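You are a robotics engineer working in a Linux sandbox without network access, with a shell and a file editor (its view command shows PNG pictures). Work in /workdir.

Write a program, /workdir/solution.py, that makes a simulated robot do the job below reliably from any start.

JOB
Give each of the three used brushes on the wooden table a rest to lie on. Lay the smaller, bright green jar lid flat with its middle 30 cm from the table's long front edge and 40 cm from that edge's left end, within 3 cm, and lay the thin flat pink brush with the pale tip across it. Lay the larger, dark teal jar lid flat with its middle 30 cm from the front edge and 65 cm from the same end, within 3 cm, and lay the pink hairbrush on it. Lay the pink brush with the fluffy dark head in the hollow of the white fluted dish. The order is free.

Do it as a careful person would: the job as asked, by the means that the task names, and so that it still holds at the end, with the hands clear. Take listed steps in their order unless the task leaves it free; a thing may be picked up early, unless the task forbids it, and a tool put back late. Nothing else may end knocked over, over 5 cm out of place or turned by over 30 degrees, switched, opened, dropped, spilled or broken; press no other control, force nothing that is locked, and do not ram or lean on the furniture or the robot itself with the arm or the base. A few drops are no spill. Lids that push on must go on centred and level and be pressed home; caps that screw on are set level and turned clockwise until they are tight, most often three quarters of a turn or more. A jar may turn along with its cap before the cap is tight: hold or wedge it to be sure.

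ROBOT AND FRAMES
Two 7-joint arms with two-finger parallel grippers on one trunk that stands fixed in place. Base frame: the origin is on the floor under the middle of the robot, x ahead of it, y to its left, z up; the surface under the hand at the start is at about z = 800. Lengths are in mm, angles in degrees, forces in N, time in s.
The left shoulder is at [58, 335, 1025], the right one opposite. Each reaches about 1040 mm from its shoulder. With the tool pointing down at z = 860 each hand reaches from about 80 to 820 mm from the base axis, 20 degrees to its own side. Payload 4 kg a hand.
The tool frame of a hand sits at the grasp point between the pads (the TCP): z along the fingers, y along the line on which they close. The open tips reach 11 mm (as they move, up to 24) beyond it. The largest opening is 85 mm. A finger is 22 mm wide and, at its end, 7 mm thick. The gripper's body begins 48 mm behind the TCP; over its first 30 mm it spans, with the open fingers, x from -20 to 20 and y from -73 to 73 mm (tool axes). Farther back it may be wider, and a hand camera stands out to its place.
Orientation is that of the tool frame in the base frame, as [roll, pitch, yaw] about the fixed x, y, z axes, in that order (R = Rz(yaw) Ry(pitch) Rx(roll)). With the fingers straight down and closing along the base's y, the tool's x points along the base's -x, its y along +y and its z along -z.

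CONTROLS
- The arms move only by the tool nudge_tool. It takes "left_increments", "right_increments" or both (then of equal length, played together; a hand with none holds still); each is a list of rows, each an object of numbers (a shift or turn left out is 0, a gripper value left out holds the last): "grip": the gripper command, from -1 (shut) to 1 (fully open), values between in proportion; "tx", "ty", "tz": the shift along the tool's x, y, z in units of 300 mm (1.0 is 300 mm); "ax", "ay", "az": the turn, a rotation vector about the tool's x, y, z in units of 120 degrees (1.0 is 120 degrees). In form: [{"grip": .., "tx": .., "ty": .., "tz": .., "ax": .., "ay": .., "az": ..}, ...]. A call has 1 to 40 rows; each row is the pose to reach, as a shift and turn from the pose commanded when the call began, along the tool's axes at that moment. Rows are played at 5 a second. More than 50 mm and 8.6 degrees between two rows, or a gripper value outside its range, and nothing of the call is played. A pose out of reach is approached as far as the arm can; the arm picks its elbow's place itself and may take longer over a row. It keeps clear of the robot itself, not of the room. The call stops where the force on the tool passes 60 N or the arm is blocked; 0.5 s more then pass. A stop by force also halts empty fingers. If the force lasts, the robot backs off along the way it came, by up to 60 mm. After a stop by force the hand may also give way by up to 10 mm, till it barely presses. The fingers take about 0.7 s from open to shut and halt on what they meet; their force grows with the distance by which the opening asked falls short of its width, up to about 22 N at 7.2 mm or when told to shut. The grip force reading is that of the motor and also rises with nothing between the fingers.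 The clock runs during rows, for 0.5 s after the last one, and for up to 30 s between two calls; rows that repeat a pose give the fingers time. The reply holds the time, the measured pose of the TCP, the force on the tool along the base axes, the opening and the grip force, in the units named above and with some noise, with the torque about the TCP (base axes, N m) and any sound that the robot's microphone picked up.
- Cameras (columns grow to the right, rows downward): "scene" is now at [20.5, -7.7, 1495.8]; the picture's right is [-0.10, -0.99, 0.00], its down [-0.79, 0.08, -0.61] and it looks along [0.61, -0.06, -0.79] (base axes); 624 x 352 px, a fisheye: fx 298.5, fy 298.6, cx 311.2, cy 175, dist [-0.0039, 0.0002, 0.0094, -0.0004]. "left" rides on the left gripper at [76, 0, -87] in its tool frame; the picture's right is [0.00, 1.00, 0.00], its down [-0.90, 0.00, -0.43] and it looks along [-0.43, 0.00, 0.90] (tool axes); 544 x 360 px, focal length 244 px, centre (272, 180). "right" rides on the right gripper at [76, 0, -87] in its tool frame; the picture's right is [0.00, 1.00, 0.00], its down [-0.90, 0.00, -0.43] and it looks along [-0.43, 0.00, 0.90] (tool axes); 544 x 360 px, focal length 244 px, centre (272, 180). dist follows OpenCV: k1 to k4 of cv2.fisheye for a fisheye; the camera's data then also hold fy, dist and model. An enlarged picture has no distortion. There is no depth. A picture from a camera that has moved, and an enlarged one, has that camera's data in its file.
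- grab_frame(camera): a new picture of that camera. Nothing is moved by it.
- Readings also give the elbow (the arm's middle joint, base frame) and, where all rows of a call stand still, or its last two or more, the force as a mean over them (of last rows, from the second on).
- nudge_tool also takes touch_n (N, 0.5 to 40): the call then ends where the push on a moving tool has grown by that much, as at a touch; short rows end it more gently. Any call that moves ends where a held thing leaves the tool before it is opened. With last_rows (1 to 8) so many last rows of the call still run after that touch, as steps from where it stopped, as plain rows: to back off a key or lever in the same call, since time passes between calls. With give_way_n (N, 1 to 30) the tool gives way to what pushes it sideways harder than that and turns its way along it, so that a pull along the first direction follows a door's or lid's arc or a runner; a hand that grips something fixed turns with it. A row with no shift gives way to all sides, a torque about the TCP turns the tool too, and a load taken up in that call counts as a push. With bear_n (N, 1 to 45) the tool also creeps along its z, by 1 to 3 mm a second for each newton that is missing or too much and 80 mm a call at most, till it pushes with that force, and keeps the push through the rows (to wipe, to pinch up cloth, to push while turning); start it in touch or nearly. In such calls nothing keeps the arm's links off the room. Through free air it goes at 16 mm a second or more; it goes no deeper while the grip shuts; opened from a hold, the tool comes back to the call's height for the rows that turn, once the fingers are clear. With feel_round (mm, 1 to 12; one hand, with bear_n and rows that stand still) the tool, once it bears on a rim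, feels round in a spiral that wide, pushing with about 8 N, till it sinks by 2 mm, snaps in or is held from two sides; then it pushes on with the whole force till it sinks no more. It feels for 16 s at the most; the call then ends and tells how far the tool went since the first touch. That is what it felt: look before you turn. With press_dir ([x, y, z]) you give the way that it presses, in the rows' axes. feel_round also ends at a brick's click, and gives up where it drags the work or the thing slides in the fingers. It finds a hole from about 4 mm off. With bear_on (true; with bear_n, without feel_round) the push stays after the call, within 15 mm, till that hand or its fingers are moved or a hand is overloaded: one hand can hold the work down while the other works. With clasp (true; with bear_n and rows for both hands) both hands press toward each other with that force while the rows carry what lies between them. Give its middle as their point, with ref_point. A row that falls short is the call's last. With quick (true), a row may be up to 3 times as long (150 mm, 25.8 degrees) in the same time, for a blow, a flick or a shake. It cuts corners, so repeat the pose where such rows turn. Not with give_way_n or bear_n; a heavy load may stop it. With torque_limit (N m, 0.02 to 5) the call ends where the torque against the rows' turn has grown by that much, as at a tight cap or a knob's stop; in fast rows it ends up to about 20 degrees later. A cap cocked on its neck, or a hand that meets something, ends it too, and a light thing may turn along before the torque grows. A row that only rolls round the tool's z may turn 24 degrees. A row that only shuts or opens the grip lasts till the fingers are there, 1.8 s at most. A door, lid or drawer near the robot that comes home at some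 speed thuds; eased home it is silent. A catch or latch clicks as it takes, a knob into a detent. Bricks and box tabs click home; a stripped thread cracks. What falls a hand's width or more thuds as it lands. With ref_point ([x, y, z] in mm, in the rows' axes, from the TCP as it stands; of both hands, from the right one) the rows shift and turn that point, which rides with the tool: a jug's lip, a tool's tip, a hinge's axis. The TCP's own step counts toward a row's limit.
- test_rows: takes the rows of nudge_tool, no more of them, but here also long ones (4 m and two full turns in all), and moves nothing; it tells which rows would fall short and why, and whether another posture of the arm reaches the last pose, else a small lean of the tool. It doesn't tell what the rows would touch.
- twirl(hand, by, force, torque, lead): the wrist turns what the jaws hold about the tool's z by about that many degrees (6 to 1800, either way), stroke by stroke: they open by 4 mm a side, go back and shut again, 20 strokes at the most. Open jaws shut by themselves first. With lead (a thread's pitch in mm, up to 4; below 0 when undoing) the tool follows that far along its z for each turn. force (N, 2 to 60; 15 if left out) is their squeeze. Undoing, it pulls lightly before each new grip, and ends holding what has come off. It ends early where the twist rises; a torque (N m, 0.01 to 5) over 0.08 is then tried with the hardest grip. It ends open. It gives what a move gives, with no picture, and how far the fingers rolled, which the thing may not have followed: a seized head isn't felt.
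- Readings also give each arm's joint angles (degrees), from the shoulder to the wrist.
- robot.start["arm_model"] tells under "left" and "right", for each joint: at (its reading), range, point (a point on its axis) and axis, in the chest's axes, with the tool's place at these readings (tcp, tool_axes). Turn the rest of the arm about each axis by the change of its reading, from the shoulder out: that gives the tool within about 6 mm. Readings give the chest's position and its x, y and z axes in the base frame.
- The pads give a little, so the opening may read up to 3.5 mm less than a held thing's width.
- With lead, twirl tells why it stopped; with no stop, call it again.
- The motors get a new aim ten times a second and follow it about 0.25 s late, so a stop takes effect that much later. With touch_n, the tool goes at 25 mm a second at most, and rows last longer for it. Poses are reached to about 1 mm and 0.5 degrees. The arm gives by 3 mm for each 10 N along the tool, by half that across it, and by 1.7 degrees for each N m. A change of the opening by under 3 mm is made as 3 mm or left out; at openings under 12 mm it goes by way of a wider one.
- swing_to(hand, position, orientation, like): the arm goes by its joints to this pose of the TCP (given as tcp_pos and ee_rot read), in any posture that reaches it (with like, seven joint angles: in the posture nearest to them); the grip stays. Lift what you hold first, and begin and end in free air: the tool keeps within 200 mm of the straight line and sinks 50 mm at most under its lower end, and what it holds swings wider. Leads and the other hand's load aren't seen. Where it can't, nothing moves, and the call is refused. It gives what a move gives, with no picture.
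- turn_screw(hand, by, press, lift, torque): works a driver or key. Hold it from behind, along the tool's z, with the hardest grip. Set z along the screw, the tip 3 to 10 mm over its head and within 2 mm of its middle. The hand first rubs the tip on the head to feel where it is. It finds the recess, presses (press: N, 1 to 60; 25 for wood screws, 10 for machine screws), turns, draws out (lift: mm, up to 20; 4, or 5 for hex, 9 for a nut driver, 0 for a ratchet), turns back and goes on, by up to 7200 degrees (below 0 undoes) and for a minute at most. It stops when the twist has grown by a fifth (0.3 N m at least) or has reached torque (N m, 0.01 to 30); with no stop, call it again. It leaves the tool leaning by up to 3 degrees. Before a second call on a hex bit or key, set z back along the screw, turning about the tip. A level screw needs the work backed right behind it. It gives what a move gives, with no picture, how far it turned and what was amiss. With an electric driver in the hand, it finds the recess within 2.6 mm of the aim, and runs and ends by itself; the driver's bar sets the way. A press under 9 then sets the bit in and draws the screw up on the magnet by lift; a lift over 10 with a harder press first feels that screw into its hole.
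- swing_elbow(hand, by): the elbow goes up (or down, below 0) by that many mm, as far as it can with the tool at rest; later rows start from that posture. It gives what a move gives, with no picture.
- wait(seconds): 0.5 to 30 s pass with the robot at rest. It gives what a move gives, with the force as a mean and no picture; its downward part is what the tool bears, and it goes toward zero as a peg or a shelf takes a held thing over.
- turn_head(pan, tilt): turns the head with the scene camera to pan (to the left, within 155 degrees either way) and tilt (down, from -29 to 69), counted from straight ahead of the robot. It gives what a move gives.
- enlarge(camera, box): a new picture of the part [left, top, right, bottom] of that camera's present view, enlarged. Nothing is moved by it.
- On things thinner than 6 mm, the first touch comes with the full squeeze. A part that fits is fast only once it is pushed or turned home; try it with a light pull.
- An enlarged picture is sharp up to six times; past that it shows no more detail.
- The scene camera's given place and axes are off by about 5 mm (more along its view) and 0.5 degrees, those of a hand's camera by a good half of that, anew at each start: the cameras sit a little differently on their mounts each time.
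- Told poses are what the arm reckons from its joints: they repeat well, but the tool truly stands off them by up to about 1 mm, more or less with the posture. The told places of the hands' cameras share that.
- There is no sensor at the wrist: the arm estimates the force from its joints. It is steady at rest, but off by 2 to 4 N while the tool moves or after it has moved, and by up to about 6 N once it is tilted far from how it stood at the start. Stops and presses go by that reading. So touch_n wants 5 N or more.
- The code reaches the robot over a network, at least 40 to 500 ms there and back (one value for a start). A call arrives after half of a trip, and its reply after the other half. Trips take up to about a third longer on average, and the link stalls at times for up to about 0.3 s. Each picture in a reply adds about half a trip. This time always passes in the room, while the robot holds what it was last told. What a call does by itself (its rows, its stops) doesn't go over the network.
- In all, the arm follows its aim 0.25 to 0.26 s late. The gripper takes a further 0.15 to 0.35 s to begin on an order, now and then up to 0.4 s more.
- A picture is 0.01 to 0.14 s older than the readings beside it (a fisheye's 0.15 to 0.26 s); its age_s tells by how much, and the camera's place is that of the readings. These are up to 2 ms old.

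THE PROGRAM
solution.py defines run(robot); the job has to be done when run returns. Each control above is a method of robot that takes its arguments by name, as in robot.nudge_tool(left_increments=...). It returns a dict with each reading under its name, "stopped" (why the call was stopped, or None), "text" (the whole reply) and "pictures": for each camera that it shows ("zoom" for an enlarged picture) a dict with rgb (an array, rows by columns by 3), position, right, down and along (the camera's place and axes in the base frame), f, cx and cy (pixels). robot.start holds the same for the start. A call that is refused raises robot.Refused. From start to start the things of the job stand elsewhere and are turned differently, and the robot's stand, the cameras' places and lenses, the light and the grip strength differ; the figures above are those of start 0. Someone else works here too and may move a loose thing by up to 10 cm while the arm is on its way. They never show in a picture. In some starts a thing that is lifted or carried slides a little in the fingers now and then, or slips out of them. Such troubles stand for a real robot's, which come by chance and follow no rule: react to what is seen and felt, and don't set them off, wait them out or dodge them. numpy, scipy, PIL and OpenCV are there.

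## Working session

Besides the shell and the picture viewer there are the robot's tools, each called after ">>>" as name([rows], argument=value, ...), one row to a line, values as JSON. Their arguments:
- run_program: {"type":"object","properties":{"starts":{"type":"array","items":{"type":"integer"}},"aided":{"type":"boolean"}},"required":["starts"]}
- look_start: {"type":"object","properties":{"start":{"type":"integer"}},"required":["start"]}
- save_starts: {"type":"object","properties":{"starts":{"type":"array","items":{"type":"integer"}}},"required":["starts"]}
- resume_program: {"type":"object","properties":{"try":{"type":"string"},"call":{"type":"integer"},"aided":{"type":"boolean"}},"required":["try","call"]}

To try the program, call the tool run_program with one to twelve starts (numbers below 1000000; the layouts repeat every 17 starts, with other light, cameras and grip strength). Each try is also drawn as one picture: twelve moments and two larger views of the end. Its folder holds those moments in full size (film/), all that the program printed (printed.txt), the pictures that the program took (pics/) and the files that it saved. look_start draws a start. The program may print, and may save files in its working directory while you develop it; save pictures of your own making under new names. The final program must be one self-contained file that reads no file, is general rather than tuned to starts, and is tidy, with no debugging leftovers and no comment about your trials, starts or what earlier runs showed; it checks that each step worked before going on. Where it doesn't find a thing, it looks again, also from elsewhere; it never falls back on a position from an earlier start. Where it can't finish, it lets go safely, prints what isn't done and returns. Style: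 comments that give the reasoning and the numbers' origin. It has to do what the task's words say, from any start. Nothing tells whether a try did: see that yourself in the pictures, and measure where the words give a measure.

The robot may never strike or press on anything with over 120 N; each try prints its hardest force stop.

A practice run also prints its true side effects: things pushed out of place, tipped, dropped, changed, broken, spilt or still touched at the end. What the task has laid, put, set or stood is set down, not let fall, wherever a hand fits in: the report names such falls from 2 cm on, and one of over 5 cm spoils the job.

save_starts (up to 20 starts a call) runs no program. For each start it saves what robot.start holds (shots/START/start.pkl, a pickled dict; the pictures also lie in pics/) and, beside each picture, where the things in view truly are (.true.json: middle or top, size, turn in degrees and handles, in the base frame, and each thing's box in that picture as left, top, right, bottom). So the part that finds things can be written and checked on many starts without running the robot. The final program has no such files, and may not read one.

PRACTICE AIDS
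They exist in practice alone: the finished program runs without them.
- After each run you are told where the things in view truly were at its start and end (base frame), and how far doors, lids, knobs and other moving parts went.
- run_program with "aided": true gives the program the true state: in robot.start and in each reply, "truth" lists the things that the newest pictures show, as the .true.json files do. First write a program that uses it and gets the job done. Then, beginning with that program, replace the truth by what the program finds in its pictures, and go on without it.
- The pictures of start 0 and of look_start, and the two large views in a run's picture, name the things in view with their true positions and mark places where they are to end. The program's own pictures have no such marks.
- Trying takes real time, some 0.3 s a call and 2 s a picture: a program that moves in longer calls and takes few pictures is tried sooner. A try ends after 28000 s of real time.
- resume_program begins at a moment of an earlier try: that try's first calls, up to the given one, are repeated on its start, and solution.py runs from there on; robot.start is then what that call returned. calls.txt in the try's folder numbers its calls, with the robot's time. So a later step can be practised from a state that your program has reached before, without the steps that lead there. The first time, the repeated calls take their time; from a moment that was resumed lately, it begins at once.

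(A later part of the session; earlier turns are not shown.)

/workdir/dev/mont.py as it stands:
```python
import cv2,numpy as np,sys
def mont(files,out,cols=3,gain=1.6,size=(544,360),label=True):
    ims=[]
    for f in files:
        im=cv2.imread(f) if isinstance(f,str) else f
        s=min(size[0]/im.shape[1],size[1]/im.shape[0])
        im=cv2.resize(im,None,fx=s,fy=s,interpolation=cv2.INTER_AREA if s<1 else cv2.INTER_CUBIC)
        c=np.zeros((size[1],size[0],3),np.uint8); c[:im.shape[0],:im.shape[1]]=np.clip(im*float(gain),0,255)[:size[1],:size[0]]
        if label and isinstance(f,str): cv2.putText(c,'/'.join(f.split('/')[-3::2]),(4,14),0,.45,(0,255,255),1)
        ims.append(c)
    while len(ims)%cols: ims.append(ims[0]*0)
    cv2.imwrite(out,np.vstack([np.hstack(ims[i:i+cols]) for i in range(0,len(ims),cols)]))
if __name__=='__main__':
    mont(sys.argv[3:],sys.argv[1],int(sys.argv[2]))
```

>>> run_program(starts=[0], aided=true)

```text
start 0: the program ran to its end; ended at 86 s after 51 calls; force stops 0; side effects: none; picture: runs/003_start0/film.png
truly, at the start (base frame, mm): lid middle [530.0, 299.0, 805.0], turned -90.0 degrees; wooden table top [835.0, -100.0, 800.0], turned -90.0 degrees; flat mask brush middle [400.0, 249.0, 804.0], turned -90.0 degrees; lid middle [720.0, -251.0, 805.0], turned -90.0 degrees; hairbrush middle [491.0, 49.0, 820.0], turned -90.0 degrees; makeup brush middle [363.0, -43.0, 816.0], turned 93.0 degrees; dish top [495.0, -374.0, 807.0], turned 87.0 degrees; pie dish middle [495.0, -374.0, 822.0], turned 87.0 degrees; comb middle [420.0, 469.0, 802.0], turned 0.0 degrees; clay mask jar middle [776.0, 148.0, 825.0], turned 84.0 degrees
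truly, at the end (base frame, mm): lid middle [530.0, 299.0, 805.0], turned -90.0 degrees; wooden table top [835.0, -100.0, 800.0], turned -90.0 degrees; flat mask brush middle [400.0, 249.0, 804.0], turned -90.0 degrees; lid middle [720.0, -251.0, 805.0], turned -90.0 degrees; hairbrush middle [491.0, 49.0, 820.0], turned -90.0 degrees; makeup brush middle [363.0, -43.0, 816.0], turned 93.0 degrees; dish top [495.0, -374.0, 807.0], turned 87.0 degrees; comb middle [420.0, 469.0, 802.0], turned 0.0 degrees; pie dish middle [495.0, -374.0, 822.0], turned 87.0 degrees
21.8, 90.6, -4.8, 78.0, 168.6] 82.9
{'stopped': None, 'text': 'right hand would fall short: row 1, 2 (row 1: joint 4, 6 at its end (1 is at the shoulder); short by 40.0 mm and 0.0 degrees; no clear posture reaches the last pose from here)', 'right hand would fall short': 'row 1, 2 (row 1: joint 4, 6 at its end (1 is at the shoulder); short by 40.0 mm and 0.0 degrees; no clear posture reaches the last pose from here)', 'truth': [{'name': 'lid', 'centre': [530.0, 299.0, 805.0], 'size': [72.0, 72.0, 10.0], 'yaw': -90.0, 'tilt': 0, 'foot_top_z': [800.0, 809.0]}, {'name': 'wooden table', 'top': [835.0, -100.0, 800.0], 'size': [770.0, 510.0], 'yaw': -90.0}, {'name': 'flat mask brush', 'centre': [400.0, 249.0, 804.0], 'size': [155.0, 24.0, 8.0], 'yaw': -90.0, 'tilt': 0, 'foot_top_z': [800.0, 808.0]}, {'name': 'lid', 'centre': [720.0, -251.0, 805.0], 'size': [72.0, 72.0, 10.0], 'yaw': -90.0, 'tilt': 0, 'foot_top_z': [800.0, 809.0]}, {'name': 'hairbrush', 'centre': [491.0, 49.0, 820.0], 'size': [234.0, 68.0, 40.0], 'yaw': -90.0, 'tilt': 3, 'foot_top_z': [798.0, 842.0], 'handles': [[490.0, 119.0, 809.0]]}, {'name': 'makeup brush', 'centre': [363.0, -43.0, 816.0], 'size': [173.0, 31.0, 31.0], 'yaw': 93.0, 'tilt': 0, 'foot_top_z':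 [800.0, 831.0]}, {'name': 'dish', 'top': [495.0, -374.0, 807.0], 'size': [158.0, 158.0], 'yaw': 87.0}, {'name': 'comb', 'centre': [420.0, 469.0, 802.0], 'size': [175.0, 40.0, 4.0], 'yaw': 0.0, 'tilt': 0, 'foot_top_z': [800.0, 804.0]}, {'name': 'pie dish', 'centre': [495.0, -374.0, 822.0], 'size': [252.0, 254.0, 45.0], 'yaw': 87.0, 'tilt': 0, 'foot_top_z': [800.0, 845.0]}], 'pictures': {}}
2.00 times; it has an f, cx and cy of its own {'position': array([  18.2,    0. , 1492.5]), 'right': array([ 0., -1.,  0.]), 'down': array([-0.8192,  0.    , -0.5735]), 'along': array([ 0.5735,  0.    , -0.8192]), 'f': 596.9, 'cx': 557.4, 'cy': 296.9, 'age_s': 0.225, 'rgb': (624, 624, 3)}
1.99 times; it has an f, cx and cy of its own {'position': array([  18.2,    0. , 1492.5]), 'right': array([ 0., -1.,  0.]), 'down': array([-0.8192,  0.    , -0.5735]), 'along': array([ 0.5735,  0.    , -0.8192]), 'f': 594.8, 'cx': 62.4, 'cy': 296.9, 'age_s': 0.213, 'rgb': (624, 624, 3)}
1.12 times; it has an f, cx and cy of its own {'position': array([  18.2,    0. , 1492.5]), 'right': array([ 0., -1.,  0.]), 'down': array([-0.8192,  0.    , -0.5735]), 'along': array([ 0.5735,  0.    , -0.8192]), 'f': 335.3, 'cx': 310.0, 'cy': 309.7, 'age_s': 0.236, 'rgb': (624, 624, 3)}
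```

```bash
cd /workdir; cut -c1-260 runs/003_start0/printed.txt | head -75; python3 dev/mont.py pics/a.png 3 $(ls runs/003_start0/pics/*.png | tail -n +4)
```

```text
move right [350, -600, 1060] -> [350.1, -599.9, 1059.5] [-179.9, 0.0, 120.2] None [0.2, 0.8, 0.0] 85.1 0.0 [-60.7, 13.7, -22.7, 89.4, 5.4, 78.0, 157.7] 3.0
move left [600, 150, 860] -> [600.1, 149.9, 859.5] [-180.0, -0.1, 179.9] None [-0.1, -0.5, -0.1] 85.1 0.0 [-0.2, 50.6, -37.4, 73.7, 30.9, 65.8, 140.6] 5.3
move left [600, 150, 820] -> [599.6, 149.9, 820.1] [-180.0, 0.0, 179.9] None [-0.2, -1.1, 0.9] 85.1 0.0 [0.2, 53.3, -36.0, 76.2, 32.6, 60.9, 139.2] 6.8
move left [600, 150, 806] -> [600.3, 149.7, 810.7] [-180.0, 0.0, 179.9] stopped in row 15 (left hand): the force on the tool changed by as much as was asked; the commanded pose now lies on the row's line, as far along as the tool got [-0.9, -1.5, 2.5] 85.1 0.0
time_s: 10.5
left_tcp_pos: [600.3, 149.7, 810.7]
left_ee_rot: [-180.0, 0.0, 179.9]
left_force: [-0.9, -1.5, 2.5]
left_ft_torque: [0.19, -0.04, 0.23]
left_gripper_width: 85.1
left_gripper_force: 0.0
left_joint angles: [0.3, 54.0, -35.7, 76.4, 33.0, 59.9, 138.9]
left_elbow: [398.3, 335.0, 1274.8]
right_tcp_pos: [350.3, -599.4, 1059.5]
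right_ee_rot: [-179.9, 0.1, 120.3]
right_force: [0.4, 1.1, -0.6]
right_ft_torque: [-0.14, 0.18, -0.05]
right_gripper_width: 85.1
right_gripper_force: 0.0
right_joint angles: [-60.6, 13.6, -22.7, 89.5, 5.5, 77.9, 157.7]
right_elbow: [102.0, -417.0, 1434.0]
left joints allow a turn about the tool's z of: [50.0, -360.0]
chest position: [0.0, 0.0, 1024.9]
chest axes: [[1.0, 0.0, 0.0], [0.0, 1.0, 0.0], [0.0, 0.0, 1.0]]
head pan, tilt: [-5.8, 52.4]
stopped in row 15 (left hand): the force on the tool changed by as much as was asked; the commanded pose now lies on the row's line, as far along as the tool got
   rest [600.4, 149.6, 810.7] [-0.6, -1.9, 1.7]
move left [600, 150, 845] -> [599.6, 150.3, 845.8] [180.0, 0.0, -179.6] None [-0.1, -1.4, -1.9] 85.1 0.0 [-0.1, 51.3, -36.9, 74.8, 31.4, 63.9, 139.6] 12.8
move left [600, 150, 826] -> [600.2, 150.1, 825.7] [180.0, 0.0, 179.9] None [0.0, -0.5, -1.6] 72.4 0.1 [0.0, 52.9, -36.3, 75.8, 32.4, 61.6, 139.4] 14.3
move left [600, 150, 812] -> [599.6, 149.7, 815.3] [180.0, 0.0, 179.9] stopped in row 14 (left hand): the force on the tool changed by as much as was asked; the commanded pose now lies on the row's line, as far along as the tool got [-1.3, -1.1, 0.8] 72.4 0.4 
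   rest [599.8, 149.7, 815.3] [-1.1, -1.1, 0.3]
move left [600, 150, 845] -> [600.1, 150.9, 845.3] [-179.9, 0.1, 179.9] None [0.9, -0.3, -1.2] 72.4 0.0 [-0.3, 51.4, -37.0, 74.9, 31.6, 63.8, 140.0] 20.1
move left [600, 150, 830] -> [599.5, 149.1, 829.6] [180.0, 0.0, 179.9] None [-0.3, -0.8, 0.0] 59.2 0.2 [0.1, 52.5, -36.5, 75.7, 32.3, 62.0, 139.3] 21.7
move left [600, 150, 816] -> [600.4, 149.9, 819.1] [-179.9, 0.0, -179.6] stopped in row 15 (left hand): the force on the tool changed by as much as was asked; the commanded pose now lies on the row's line, as far along as the tool got [0.9, -0.1, 1.9] 59.2 0.3
   rest [600.5, 149.9, 819.1] [1.2, -0.3, 1.2]
move left [600, 150, 845] -> [600.6, 150.0, 845.2] [-180.0, -0.1, 179.9] None [-0.1, -1.0, -0.3] 59.2 0.2 [-0.2, 51.6, -37.1, 74.6, 31.6, 64.1, 140.1] 27.8
move left [600, 150, 832] -> [599.8, 150.0, 832.0] [-180.0, -0.1, 179.8] None [-0.1, -0.4, 0.4] 42.5 0.1 [0.0, 52.5, -36.6, 75.5, 32.2, 62.4, 139.6] 29.3
move left [600, 150, 818] -> [599.9, 150.2, 822.4] [-180.0, 0.1, -179.8] stopped in row 16 (left hand): the force on the tool changed by as much as was asked; the commanded pose now lies on the row's line, as far along as the tool got [-0.5, -0.1, 0.3] 42.5 0.
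   rest [600.1, 150.2, 822.4] [-0.3, -0.3, -0.5]
move left [600, 150, 845] -> [599.7, 149.9, 844.9] [-179.9, 0.0, -179.8] None [0.1, -0.1, -0.7] 42.5 0.1 [-0.2, 51.5, -37.0, 74.9, 31.6, 63.9, 139.7] 35.5
move left [600, 150, 833] -> [600.5, 149.5, 832.6] [-179.9, 0.0, 179.7] None [-0.2, 0.0, -0.2] 25.2 0.1 [-0.1, 52.5, -36.7, 75.4, 32.2, 62.5, 139.7] 37.0
move left [600, 150, 819] -> [599.9, 150.2, 824.0] [-180.0, 0.0, -179.8] stopped in row 14 (left hand): the force on the tool changed by as much as was asked; the commanded pose now lies on the row's line, as far along as the tool got [0.2, -0.9, 0.9] 25.2 0.0
   rest [600.0, 150.0, 824.0] [0.2, -1.1, 0.6]
move left [600, 150, 845] -> [600.1, 150.7, 845.1] [-179.9, 0.0, -179.8] None [0.6, -1.7, -0.4] 25.2 0.1 [-0.3, 51.4, -37.1, 74.9, 31.6, 63.8, 139.7] 42.7
move left [600, 150, 833] -> [599.8, 149.9, 833.0] [179.6, 0.0, 179.7] None [-0.6, -0.1, -0.2] 12.4 0.0 [0.3, 52.4, -36.5, 75.4, 32.5, 62.7, 139.4] 44.2
move left [600, 150, 819] -> [600.4, 149.9, 824.4] [-180.0, 0.0, 179.7] stopped in row 15 (left hand): the force on the tool changed by as much as was asked; the commanded pose now lies on the row's line, as far along as the tool got [-0.2, 0.0, 0.7] 12.4 0.5 
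   rest [600.5, 149.8, 824.4] [-0.3, -0.4, -0.3]
move left [600, 150, 845] -> [599.4, 149.4, 845.0] [-180.0, 0.0, 179.7] None [0.3, -2.2, -1.2] 12.4 0.1 [-0.2, 51.5, -37.2, 74.8, 31.8, 63.9, 140.0] 50.2
move left [600, 150, 900] -> [599.9, 150.4, 900.3] [-179.8, 0.2, -179.9] None [-1.0, -0.4, -0.5] 85.1 0.0 [-0.7, 47.8, -38.9, 71.2, 29.5, 70.5, 141.6] 51.8
move left [400, 100, 900] -> [399.9, 100.2, 900.2] [-179.9, -0.2, -179.9] None [-0.4, -0.7, 0.2] 85.1 0.1 [3.7, 30.7, -43.5, 104.9, 25.2, 54.7, 121.7] 54.2
move left [400, 49, 870] -> [400.3, 49.2, 870.1] [179.6, 25.0, 179.8] None [0.2, -1.5, -0.6] 85.1 0.1 [42.1, 25.2, -14.7, 120.5, 56.0, 32.7, 77.8] 56.0
move left [300, -43, 900] -> [299.4, -43.2, 900.3] [179.9, 9.9, 179.8] None [0.3, -0.6, -0.5] 85.1 0.0 [41.8, 28.3, -30.5, 104.3, 30.3, 51.2, 92.1] 58.0
move left [300, -43, 860] -> [300.3, -43.0, 859.0] [-179.8, 35.1, -180.0] None [-1.4, -1.6, -1.1] 85.1 0.0 [79.8, 31.4, -0.7, 118.4, 60.3, 41.1, 48.9] 59.8
move left [300, -43, 920] -> [300.2, -43.3, 920.4] [-180.0, 0.0, -179.8] None [-0.7, -1.1, -1.0] 85.1 0.0 [33.3, 30.4, -35.5, 97.0, 20.0, 59.1, 104.3] 62.3
move left [490, 30, 920] -> [490.1, 30.7, 919.2] [179.8, 0.0, -90.0] None [-0.6, -0.6, 0.2] 85.1 0.0 [28.1, 36.1, -11.2, 80.6, 7.1, 64.2, 49.7] 65.6
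move left [400, 249, 900] -> [400.1, 248.7, 900.9] [179.9, 0.0, -90.1] None [0.2, -2.0, -1.1] 85.1 0.1 [3.8, 17.6, -11.8, 116.4, 4.8, 46.6, 71.8] 68.0
move left [400, 249, 900] -> [399.8, 249.1, 899.3] [179.9, -0.4, 0.0] None [0.2, -1.1, -0.3] 85.1 0.0 [20.7, 16.7, 9.3, 117.6, -3.7, 45.6, -9.2] 71.7
move left [400, 249, 900] -> [399.9, 249.1, 899.9] [-179.8, 0.0, 90.0] None [0.0, -0.4, 0.0] 85.1 0.1 [35.8, 18.0, 28.7, 117.5, -11.8, 47.4, -90.2] 75.0
move left [400, 400, 1000] -> [399.3, 400.1, 1000.5] [-179.8, -0.1, -29.8] None [0.0, -2.5, -1.0] 85.1 0.0 [2.9, 8.0, 17.0, 107.0, -2.5, 65.2, 44.7] 79.4
move left [350, 600, 1060] -> [350.5, 599.6, 1059.8] [-179.9, -0.1, -120.3] None [-0.3, -1.5, -0.6] 85.1 0.0 [-25.9, 12.3, 21.8, 90.6, -4.8, 78.0, 168.6] 82.9
{'stopped': None, 'text': 'right hand would fall short: row 1, 2 (row 1: joint 4, 6 at its end (1 is at the shoulder); short by 40.0 mm and 0.0 degrees; no clear posture reaches the last pose from here)', 'right hand would fall short': 'row 1, 2 (row 1: joint 
2.00 times; it has an f, cx and cy of its own {'position': array([  18.2,    0. , 1492.5]), 'right': array([ 0., -1.,  0.]), 'down': array([-0.8192,  0.    , -0.5735]), 'along': array([ 0.5735,  0.    , -0.8192]), 'f': 596.9, 'cx': 557.4, 'cy': 296.9, 'age_s':
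1.99 times; it has an f, cx and cy of its own {'position': array([  18.2,    0. , 1492.5]), 'right': array([ 0., -1.,  0.]), 'down': array([-0.8192,  0.    , -0.5735]), 'along': array([ 0.5735,  0.    , -0.8192]), 'f': 594.8, 'cx': 62.4, 'cy': 296.9, 'age_s': 
1.12 times; it has an f, cx and cy of its own {'position': array([  18.2,    0. , 1492.5]), 'right': array([ 0., -1.,  0.]), 'down': array([-0.8192,  0.    , -0.5735]), 'along': array([ 0.5735,  0.    , -0.8192]), 'f': 335.3, 'cx': 310.0, 'cy': 309.7, 'age_s':
```

View /workdir/pics/a.png

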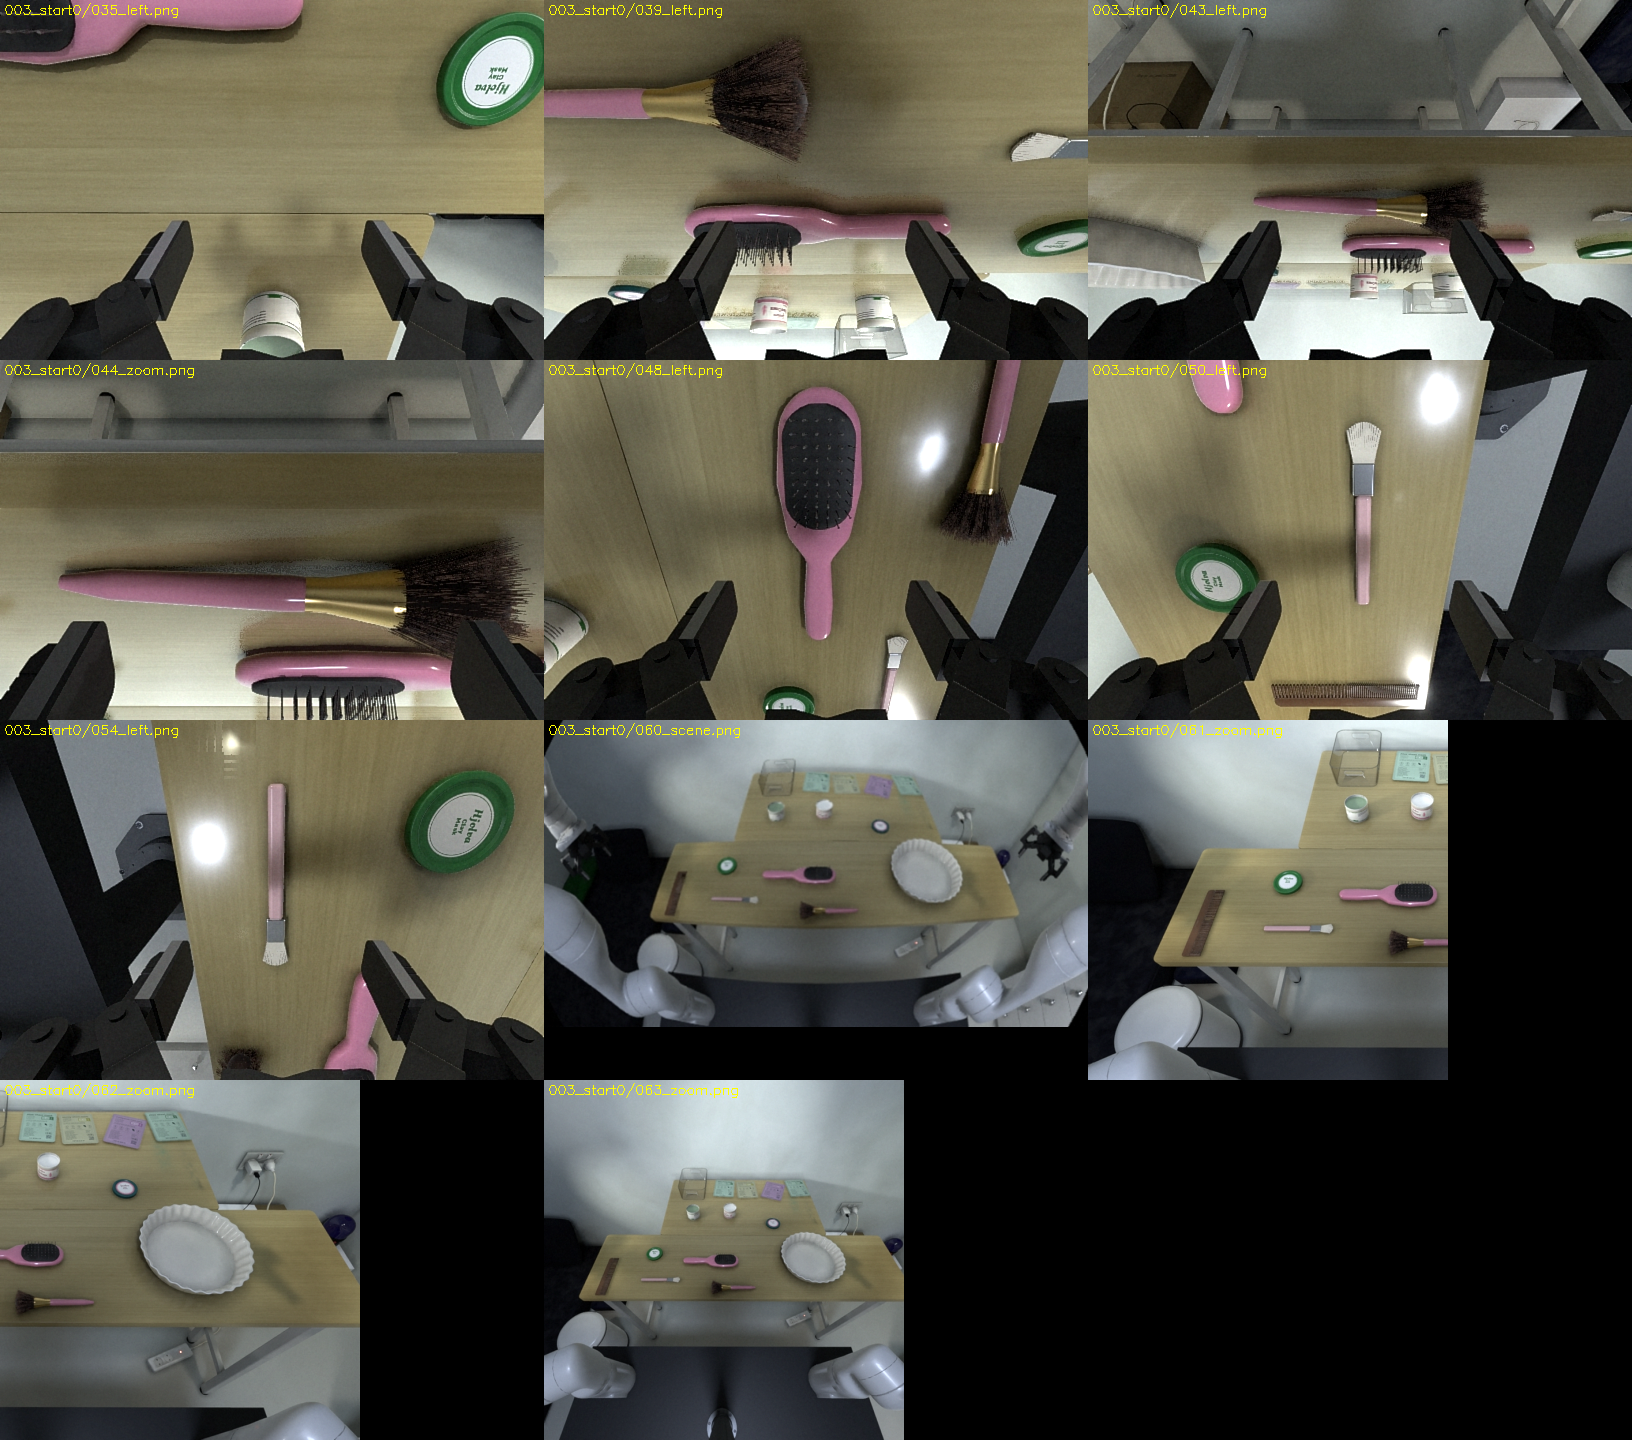

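```bash
cd /workdir; cat > dev/aided1.py <<'EOF'
import numpy as np, json, math
from scipy.spatial.transform import Rotation
TABLE_Z=800.
def wrap(a): return (a+180)%360-180
def unit(a): return np.array([math.cos(math.radians(a)),math.sin(math.radians(a))])
def bearing(v): return math.degrees(math.atan2(v[1],v[0]))
def frame(yaw,lean=0): return Rotation.from_euler('ZXY',[yaw,180,lean],degrees=True).as_matrix()
def tip_reach(w): return 24.5-57.15+math.sqrt(57.15**2-(w/2-5.6)**2)

class Bot:
    def __init__(s,robot):
        s.robot=robot; s.state=dict(robot.start); s.truth={}; s.log=[]; s.n=0; s.note(robot.start,'start')
    def note(s,r,what):
        ts=r.get('truth',[])
        cur={}
        for t in ts:
            n=t['name']
            if n=='lid':
                c=np.array(t['centre'])
                if 'green' in s.truth and 'teal' in s.truth: n=min(('green','teal'),key=lambda k:np.linalg.norm(np.array(s.truth[k]['centre'])-c))
                else: n='green' if c[1]>0 else 'teal'
            n={'flat mask brush':'flat','hairbrush':'hair','makeup brush':'fluffy','pie dish':'dish','dish':'floor'}.get(n,n)
            if 'centre' not in t: continue
            if n in s.truth and (s.truth[n]['centre']!=t['centre'] or s.truth[n]['yaw']!=t['yaw']): print('      truth',n,t['centre'],t['yaw'],t['tilt'],t['foot_top_z'])
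            s.truth[n]=cur[n]=t
        return cur
    def call(s,name,**kw):
        r=getattr(s.robot,name)(**kw); s.n+=1; s.state.update(r); s.cur=s.note(r,name); return r
    def pic(s,cam,tag,box=None):
        r=s.call('grab_frame',camera=cam) if box is None else s.call('enlarge',camera=cam,box=box)
        s.log.append(dict(call=s.n,cam=cam,tag=tag,truth=s.cur,state={k:s.state[k] for k in s.state if k.startswith(cam+'_')}))
        json.dump(s.log,open('log.json','w'))
        return r

class Arm:
    def __init__(s,bot,name):
        s.bot=bot; s.name=name; s.side=1 if name=='left' else -1; s.shoulder=np.array([58,335.*s.side,1025])
    def read(s,k): return s.bot.state[s.name+'_'+k]
    @property
    def pos(s): return np.array(s.read('tcp_pos'))
    @property
    def R(s): return Rotation.from_euler('xyz',s.read('ee_rot'),degrees=True).as_matrix()
    def az(s,p): return bearing(np.array(p[:2])-s.shoulder[:2])
    @property
    def yaw(s):
        g=s.az(s.pos)-s.side*s.read('joint angles')[6]
        return g+wrap(bearing(s.R[:,1])+90-g)
    @property
    def lean(s): return math.degrees(math.asin(s.R[2,0]))
    def yaw_for(s,p,heading,period):
        az=s.az(p); c=[az+wrap(heading+k*period-az) for k in range(int(360/period))]
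        return min(c,key=lambda y:abs(y-s.yaw)+20*max(0,abs(y-az)-140))
    def lean_for(s,p,yaw):
        for l in sorted(np.arange(-30,31,2.5),key=abs):
            if np.linalg.norm(np.array(p)-310*frame(yaw,l)[:,2]-s.shoulder)<715: return l
        return 0
    def move(s,p,yaw=None,lean=None,width=None,step=45,hold=0,**kw):
        p0,R0,y0,l0=s.pos,s.R,s.yaw,s.lean
        p=np.array(p,float); yaw=y0 if yaw is None else yaw; lean=l0 if lean is None else lean
        n=int(max(1,np.ceil(np.linalg.norm(p-p0)/step),np.ceil(math.hypot(yaw-y0,lean-l0)/8)))
        if n>36 or abs(yaw-y0)>170:
            r=s.move((p+p0)/2,(yaw+y0)/2,(lean+l0)/2,width,step,**kw)
            return r or s.move(p,yaw,lean,width,step,hold,**kw)
        rows=[]
        for t in [i/n for i in range(1,n+1)]+[1]*hold:
            a=R0.T@(p-p0)*t/300; b=Rotation.from_matrix(R0.T@frame(y0+(yaw-y0)*t,l0+(lean-l0)*t)).as_rotvec(degrees=True)/120
            row=dict(zip(('tx','ty','tz','ax','ay','az'),map(float,[*a,*b])))
            if width is not None: row['grip']=float(np.clip(width/42.5-1,-1,1))
            rows.append(row)
        r=s.bot.call('nudge_tool',**{s.name+'_increments':rows},**kw)
        print('%3d %.1f move'%(s.bot.n,r['time_s']),s.name,p.round(),round(yaw),round(lean),'err',(s.pos-p).round(1),round(s.yaw-yaw,1),round(s.lean-lean,1),'F',s.read('force'),'w',s.read('gripper_width'),s.read('gripper_force'),np.round(s.read('joint angles')).astype(int),r['stopped'],[l for l in r['text'].split('\n') if 'sound' in l or 'hear' in l])
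        return r['stopped']
    def grip(s,w):
        r=s.bot.call('nudge_tool',**{s.name+'_increments':[dict(grip=float(np.clip(w/42.5-1,-1,1)))]*2})
        print('%3d %.1f grip'%(s.bot.n,r['time_s']),s.name,w,'F',s.read('force'),s.read('ft_torque'),'w',s.read('gripper_width'),s.read('gripper_force'),r['stopped'])
    def park(s):
        s.move([*s.pos[:2],max(s.pos[2],950)],lean=max(s.lean,s.lean_for([*s.pos[:2],950],s.yaw)))
        s.move([350,600*s.side,1060],-60*s.side,0,85)

SPEC=dict(green=dict(u=0,w=72,open=85),teal=dict(u=0,w=72,open=85),flat=dict(u=0,w=12,open=40),hair=dict(u=22,w=60,open=85),fluffy=dict(u=0,w=15,open=45))
def run(robot):
    b=Bot(robot); L=Arm(b,'left'); R=Arm(b,'right')
    L.park(); R.park()
    b.call('turn_head',pan=0,tilt=55)
    def survey(tag):
        b.pic('scene',tag,[90,55,330,295]); b.pic('scene',tag,[294,55,534,295])
    survey('survey')
    corner=np.array(b.truth['comb']['centre'][:2])+(-100,81)
    print('corner',corner)
    b.log.append(dict(corner=list(corner),tag='corner'))
    L.move([*(corner+(130,-130)),1060],-180+10 if False else L.yaw_for(corner+(130,-130),-135,360),0); b.pic('left','corner')
    L.park()
    def where(n): t=b.truth[n]; return np.array(t['centre'][:2]),t['yaw']
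    def carry(arm,n,goal,heading,rest):
        sp=SPEC[n]; lid=n in('green','teal')
        for k in range(4):
            c,h=where(n); g=c+sp['u']*unit(h)
            yaw=arm.yaw_for(g,arm.az(g),360) if lid else arm.yaw_for(g,h,180)
            lean=arm.lean_for([*g,900],yaw) if lid else 0
            if arm.pos[2]>950: arm.move([*g,950],yaw,max(lean,arm.lean_for([*g,950],yaw)),85)
            arm.move([*g,900],yaw,lean,85); b.pic(arm.name,'hover '+n)
            if np.linalg.norm(where(n)[0]-c)>3: continue
            z=TABLE_Z+1.5+tip_reach(sp['w'])*math.cos(math.radians(lean))+11*abs(math.sin(math.radians(lean)))
            arm.move([*g,z+30],yaw,lean,sp['open'],hold=1); b.pic(arm.name,'near '+n)
            if np.linalg.norm(where(n)[0]-c)>3: arm.move([*g,900]); continue
            arm.move([*g,z],yaw,lean,step=5,touch_n=7)
            b.pic(arm.name,'around '+n)
            arm.grip(0)
            break
        up=65 if n=='fluffy' else 30
        arm.move([*g,z+up],yaw,lean,step=15); b.pic(arm.name,'lifted '+n)
        b.call('wait',seconds=0.5); print('   load',arm.read('force'),arm.read('ft_torque'))
        tgt=goal()
        turn=0 if lid else wrap(heading-h)
        if n=='fluffy': turn=0
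        if n=='flat': turn=(turn+90)%180-90
        if abs(yaw+turn-arm.az(tgt))>150: turn-=360*np.sign(turn)
        off=(sp['u']-(15 if n=='hair' else 0))*unit(h+turn)
        arm.move([*(tgt+off),z+up],yaw+turn,lean,step=30); b.pic(arm.name,'over '+n)
        tgt=goal()
        arm.move([*(tgt+off),z+rest+8],yaw+turn,lean,step=15)
        arm.move([*(tgt+off),z+rest-4],yaw+turn,lean,step=1.5,touch_n=5); b.pic(arm.name,'down '+n)
        arm.grip(sp['open'])
        arm.move([*arm.pos[:2],900],step=20); b.pic(arm.name,'left '+n)
    carry(R,'teal',lambda:corner+(300,-650),0,0)
    carry(R,'hair',lambda:where('teal')[0],-90,9.5)
    carry(R,'fluffy',lambda:where('dish')[0],0,7)
    R.park()
    carry(L,'green',lambda:corner+(300,-400),0,0)
    carry(L,'flat',lambda:where('green')[0],90,9.5)
    L.park()
    survey('end')
    print({k:(v['centre'],v['yaw'],v['tilt'],v['foot_top_z']) for k,v in b.truth.items()})
EOF
cp dev/aided1.py solution.py
```

```text
(no output)
```

>>> run_program(starts=[0,1], aided=true)

```text
start 0: the program ran to its end; ended at 142 s after 109 calls; force stops 0; side effects: none; picture: runs/004_start0/film.png
truly, at the start (base frame, mm): lid middle [530.0, 299.0, 805.0], turned -90.0 degrees; wooden table top [835.0, -100.0, 800.0], turned -90.0 degrees; flat mask brush middle [400.0, 249.0, 804.0], turned -90.0 degrees; lid middle [720.0, -251.0, 805.0], turned -90.0 degrees; hairbrush middle [491.0, 49.0, 820.0], turned -90.0 degrees; makeup brush middle [363.0, -43.0, 816.0], turned 93.0 degrees; dish top [495.0, -374.0, 807.0], turned 87.0 degrees; pie dish middle [495.0, -374.0, 822.0], turned 87.0 degrees; comb middle [420.0, 469.0, 802.0], turned 0.0 degrees; clay mask jar middle [776.0, 148.0, 825.0], turned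 84.0 degrees
truly, at the end (base frame, mm): lid middle [620.0, 151.0, 805.0], turned -90.0 degrees; wooden table top [835.0, -100.0, 800.0], turned -90.0 degrees; flat mask brush middle [620.0, 151.0, 813.0], turned -90.0 degrees; lid middle [621.0, -100.0, 805.0], turned -90.0 degrees; hairbrush middle [622.0, -85.0, 829.0], turned -90.0 degrees; makeup brush middle [495.0, -373.0, 823.0], turned 93.0 degrees; dish top [495.0, -374.0, 807.0], turned 87.0 degrees; comb middle [420.0, 469.0, 802.0], turned 0.0 degrees; pie dish middle [495.0, -374.0, 822.0], turned 87.0 degrees
w 40.3 0.1 [  6  27  -9 122   8  32  69] None []
      truth flat [401.0, 249.0, 804.0] -90.0 0 [800.0, 808.0]
 94 124.3 grip left 0 F [1.1, -0.8, 1.0] [0.13, 0.26, -0.07] w 12.1 22.2 None
      truth flat [399.0, 249.0, 832.0] -90.0 1 [826.0, 838.0]
 95 126.0 move left [400. 249. 856.] -90 0 err [-0.9 -0.1 -0.2] -0.3 0.1 F [-0.1, -1.8, -0.2] w 12.1 22.0 [  6  22  -9 120   5  37  72] None []
   load [-0.2, -1.4, -0.2] [0.26, -0.11, -0.2]
      truth flat [621.0, 152.0, 832.0] -90.0 1 [827.0, 838.0]
 98 129.9 move left [620. 151. 856.] -90 0 err [ 0.7  1.3 -0.1] 0.1 -0.0 F [0.8, -1.0, -0.9] w 12.1 22.1 [14 48 -8 70  7 63 68] None []
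      truth flat [621.0, 152.0, 833.0] -90.0 1 [827.0, 838.0]
      truth flat [620.0, 151.0, 821.0] -90.0 1 [815.0, 827.0]
100 131.1 move left [620. 151. 843.] -90 0 err [-0.1 -0.2  1. ] 0.2 0.0 F [-0.5, -0.6, -0.3] w 12.1 21.8 [14 48 -8 71  7 61 68] None []
      truth flat [620.0, 151.0, 814.0] -90.0 1 [808.0, 820.0]
101 133.5 move left [620. 151. 831.] -90 0 err [ 0.2 -0.3  6.2] 0.1 0.0 F [0.0, -0.1, 0.9] w 12.1 21.7 [14 49 -8 71  7 60 68] stopped in row 8 (left hand): the force on the tool changed by as much as was asked; the commanded pose now lies on the row's line, as far along as the tool got []
      truth flat [620.0, 151.0, 813.0] -90.0 0 [809.0, 817.0]
103 135.5 grip left 40 F [0.0, -0.2, 0.2] [0.06, -0.05, 0.23] w 40.0 0.1 None
104 137.0 move left [620. 151. 900.] -90 0 err [-0.3  0.1  0. ] 0.0 0.0 F [1.1, -2.4, 0.0] w 40.0 0.1 [13 45 -9 67  6 69 68] None []
106 138.4 move left [620. 151. 950.] -90 0 err [0.3 0.5 0.3] 0.0 0.0 F [0.3, -0.8, -2.3] w 40.0 0.1 [13 43 -9 62  6 76 68] None []
107 141.6 move left [ 350.  600. 1060.] -60 0 err [ 0.8  1.1 -1.6] -0.0 0.1 F [0.6, -0.5, -0.3] w 84.8 0.2 [-38  12   7  90  -2  78 105] None []
{'green': ([620.0, 151.0, 805.0], -90.0, 0, [800.0, 809.0]), 'flat': ([620.0, 151.0, 813.0], -90.0, 0, [809.0, 817.0]), 'teal': ([621.0, -100.0, 805.0], -90.0, 0, [800.0, 809.0]), 'hair': ([622.0, -85.0, 829.0], -90.0, 3, [808.0, 851.0]), 'fluffy': ([495.0, -373.0, 823.0], 93.0, 0, [807.0, 838.0]), 'dish': ([495.0, -374.0, 822.0], 87.0, 0, [800.0, 845.0]), 'comb': ([420.0, 469.0, 802.0], 0.0, 0, [800.0, 804.0]), 'clay mask jar': ([776.0, 148.0, 825.0], 84.0, 0, [800.0, 849.0]), 'face cream jar': ([787.0, -37.0, 825.0], -116.0, 0, [800.0, 849.0]), 'face mask sachet': ([1011.0, -10.0, 802.0], -94.0, 0, [800.0, 805.0]), 'clear organiser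 bin': ([997.0, 163.0, 837.0], -91.0, 0, [800.0, 875.0])}

start 1: the program ran to its end; ended at 145 s after 109 calls; force stops 0; side effects: none; picture: runs/004_start1/film.png
truly, at the start (base frame, mm): lid middle [580.0, 214.0, 805.0], turned -90.0 degrees; wooden table top [885.0, -100.0, 800.0], turned -90.0 degrees; flat mask brush middle [457.0, 161.0, 804.0], turned 104.0 degrees; lid middle [770.0, -336.0, 805.0], turned -90.0 degrees; hairbrush middle [541.0, -36.0, 820.0], turned -90.0 degrees; makeup brush middle [430.0, -86.0, 816.0], turned -90.0 degrees; dish top [494.0, -489.0, 807.0], turned -72.0 degrees; pie dish middle [494.0, -489.0, 822.0], turned -72.0 degrees; comb middle [470.0, 384.0, 802.0], turned 0.0 degrees; face cream jar middle [820.0, -84.0, 825.0], turned 174.0 degrees
truly, at the end (base frame, mm): lid middle [671.0, 65.0, 805.0], turned -90.0 degrees; flat mask brush middle [671.0, 65.0, 813.0], turned 90.0 degrees; lid middle [670.0, -185.0, 805.0], turned -90.0 degrees; hairbrush middle [671.0, -170.0, 829.0], turned -90.0 degrees; makeup brush middle [494.0, -490.0, 823.0], turned -90.0 degrees; dish top [494.0, -489.0, 807.0], turned -72.0 degrees; pie dish middle [494.0, -489.0, 822.0], turned -72.0 degrees; comb middle [470.0, 384.0, 802.0], turned 0.0 degrees
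. 843.] -90 0 err [0.7 0.  0.2] -0.3 -0.0 F [-1.4, -0.7, 0.2] w 12.1 41.3 [ 20  60 -10  45  10  75  63] None []
      truth flat [671.0, 65.0, 813.0] 90.0 0 [809.0, 817.0]
      truth face mask sachet [1061.0, -10.0, 802.0] -94.0 0 [800.0, 805.0]
      truth face mask sachet [1050.0, -139.0, 802.0] -87.0 0 [800.0, 805.0]
101 133.9 move left [671.  65. 831.] -90 0 err [ 0.  -0.2  3.6] 0.2 0.1 F [-0.5, -1.6, 2.1] w 12.1 41.9 [ 20  61 -10  46   9  74  62] stopped in row 9 (left hand): the force on the tool changed by as much as was asked; the commanded pose now lies on the row's line, as far along as the tool got []
      truth face mask sachet [1061.0, -10.0, 802.0] -94.0 0 [800.0, 805.0]
      truth face mask sachet [1050.0, -139.0, 802.0] -87.0 0 [800.0, 805.0]
      truth face mask sachet [1061.0, -10.0, 802.0] -94.0 0 [800.0, 805.0]
      truth face mask sachet [1050.0, -139.0, 802.0] -87.0 0 [800.0, 805.0]
103 136.3 grip left 40 F [-0.3, -2.0, 1.5] [0.37, 0.08, 0.13] w 40.2 0.1 None
      truth face mask sachet [1061.0, -10.0, 802.0] -94.0 0 [800.0, 805.0]
      truth face mask sachet [1050.0, -139.0, 802.0] -87.0 0 [800.0, 805.0]
104 138.0 move left [671.  65. 900.] -90 0 err [ 0.2 -0.1  0.2] -0.1 0.2 F [0.5, 0.6, 1.2] w 39.8 0.0 [ 20  58 -11  40   9  82  63] None []
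      truth face mask sachet [1061.0, -10.0, 802.0] -94.0 0 [800.0, 805.0]
      truth face mask sachet [1050.0, -139.0, 802.0] -87.0 0 [800.0, 805.0]
      truth face mask sachet [1061.0, -10.0, 802.0] -94.0 0 [800.0, 805.0]
106 139.5 move left [671.  65. 950.] -90 0 err [-0.8  0.3 -0.5] 0.0 0.0 F [0.7, -0.6, 0.1] w 39.8 0.1 [ 21  57 -11  33   9  90  64] None []
107 144.0 move left [ 350.  600. 1060.] -60 0 err [ 1.3 -0.6  2.3] -0.4 -0.1 F [1.0, 0.5, 2.0] w 85.0 0.1 [-40  12   4  90  -1  78 104] None []
{'green': ([671.0, 65.0, 805.0], -90.0, 0, [800.0, 809.0]), 'flat': ([671.0, 65.0, 813.0], 90.0, 0, [809.0, 818.0]), 'teal': ([670.0, -185.0, 805.0], -90.0, 0, [800.0, 809.0]), 'hair': ([671.0, -170.0, 829.0], -90.0, 3, [808.0, 851.0]), 'fluffy': ([494.0, -490.0, 823.0], -90.0, 0, [807.0, 838.0]), 'dish': ([494.0, -489.0, 822.0], -72.0, 0, [800.0, 845.0]), 'comb': ([470.0, 384.0, 802.0], 0.0, 0, [800.0, 804.0]), 'face cream jar': ([820.0, -84.0, 825.0], 174.0, 0, [800.0, 849.0]), 'face mask sachet': ([1061.0, -10.0, 802.0], -94.0, 0, [800.0, 805.0]), 'clay mask jar': ([819.0, 29.0, 825.0], 76.0, 0, [800.0, 849.0]), 'clear organiser bin': ([1047.0, 163.0, 837.0], -91.0, 0, [800.0, 875.0])}
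```

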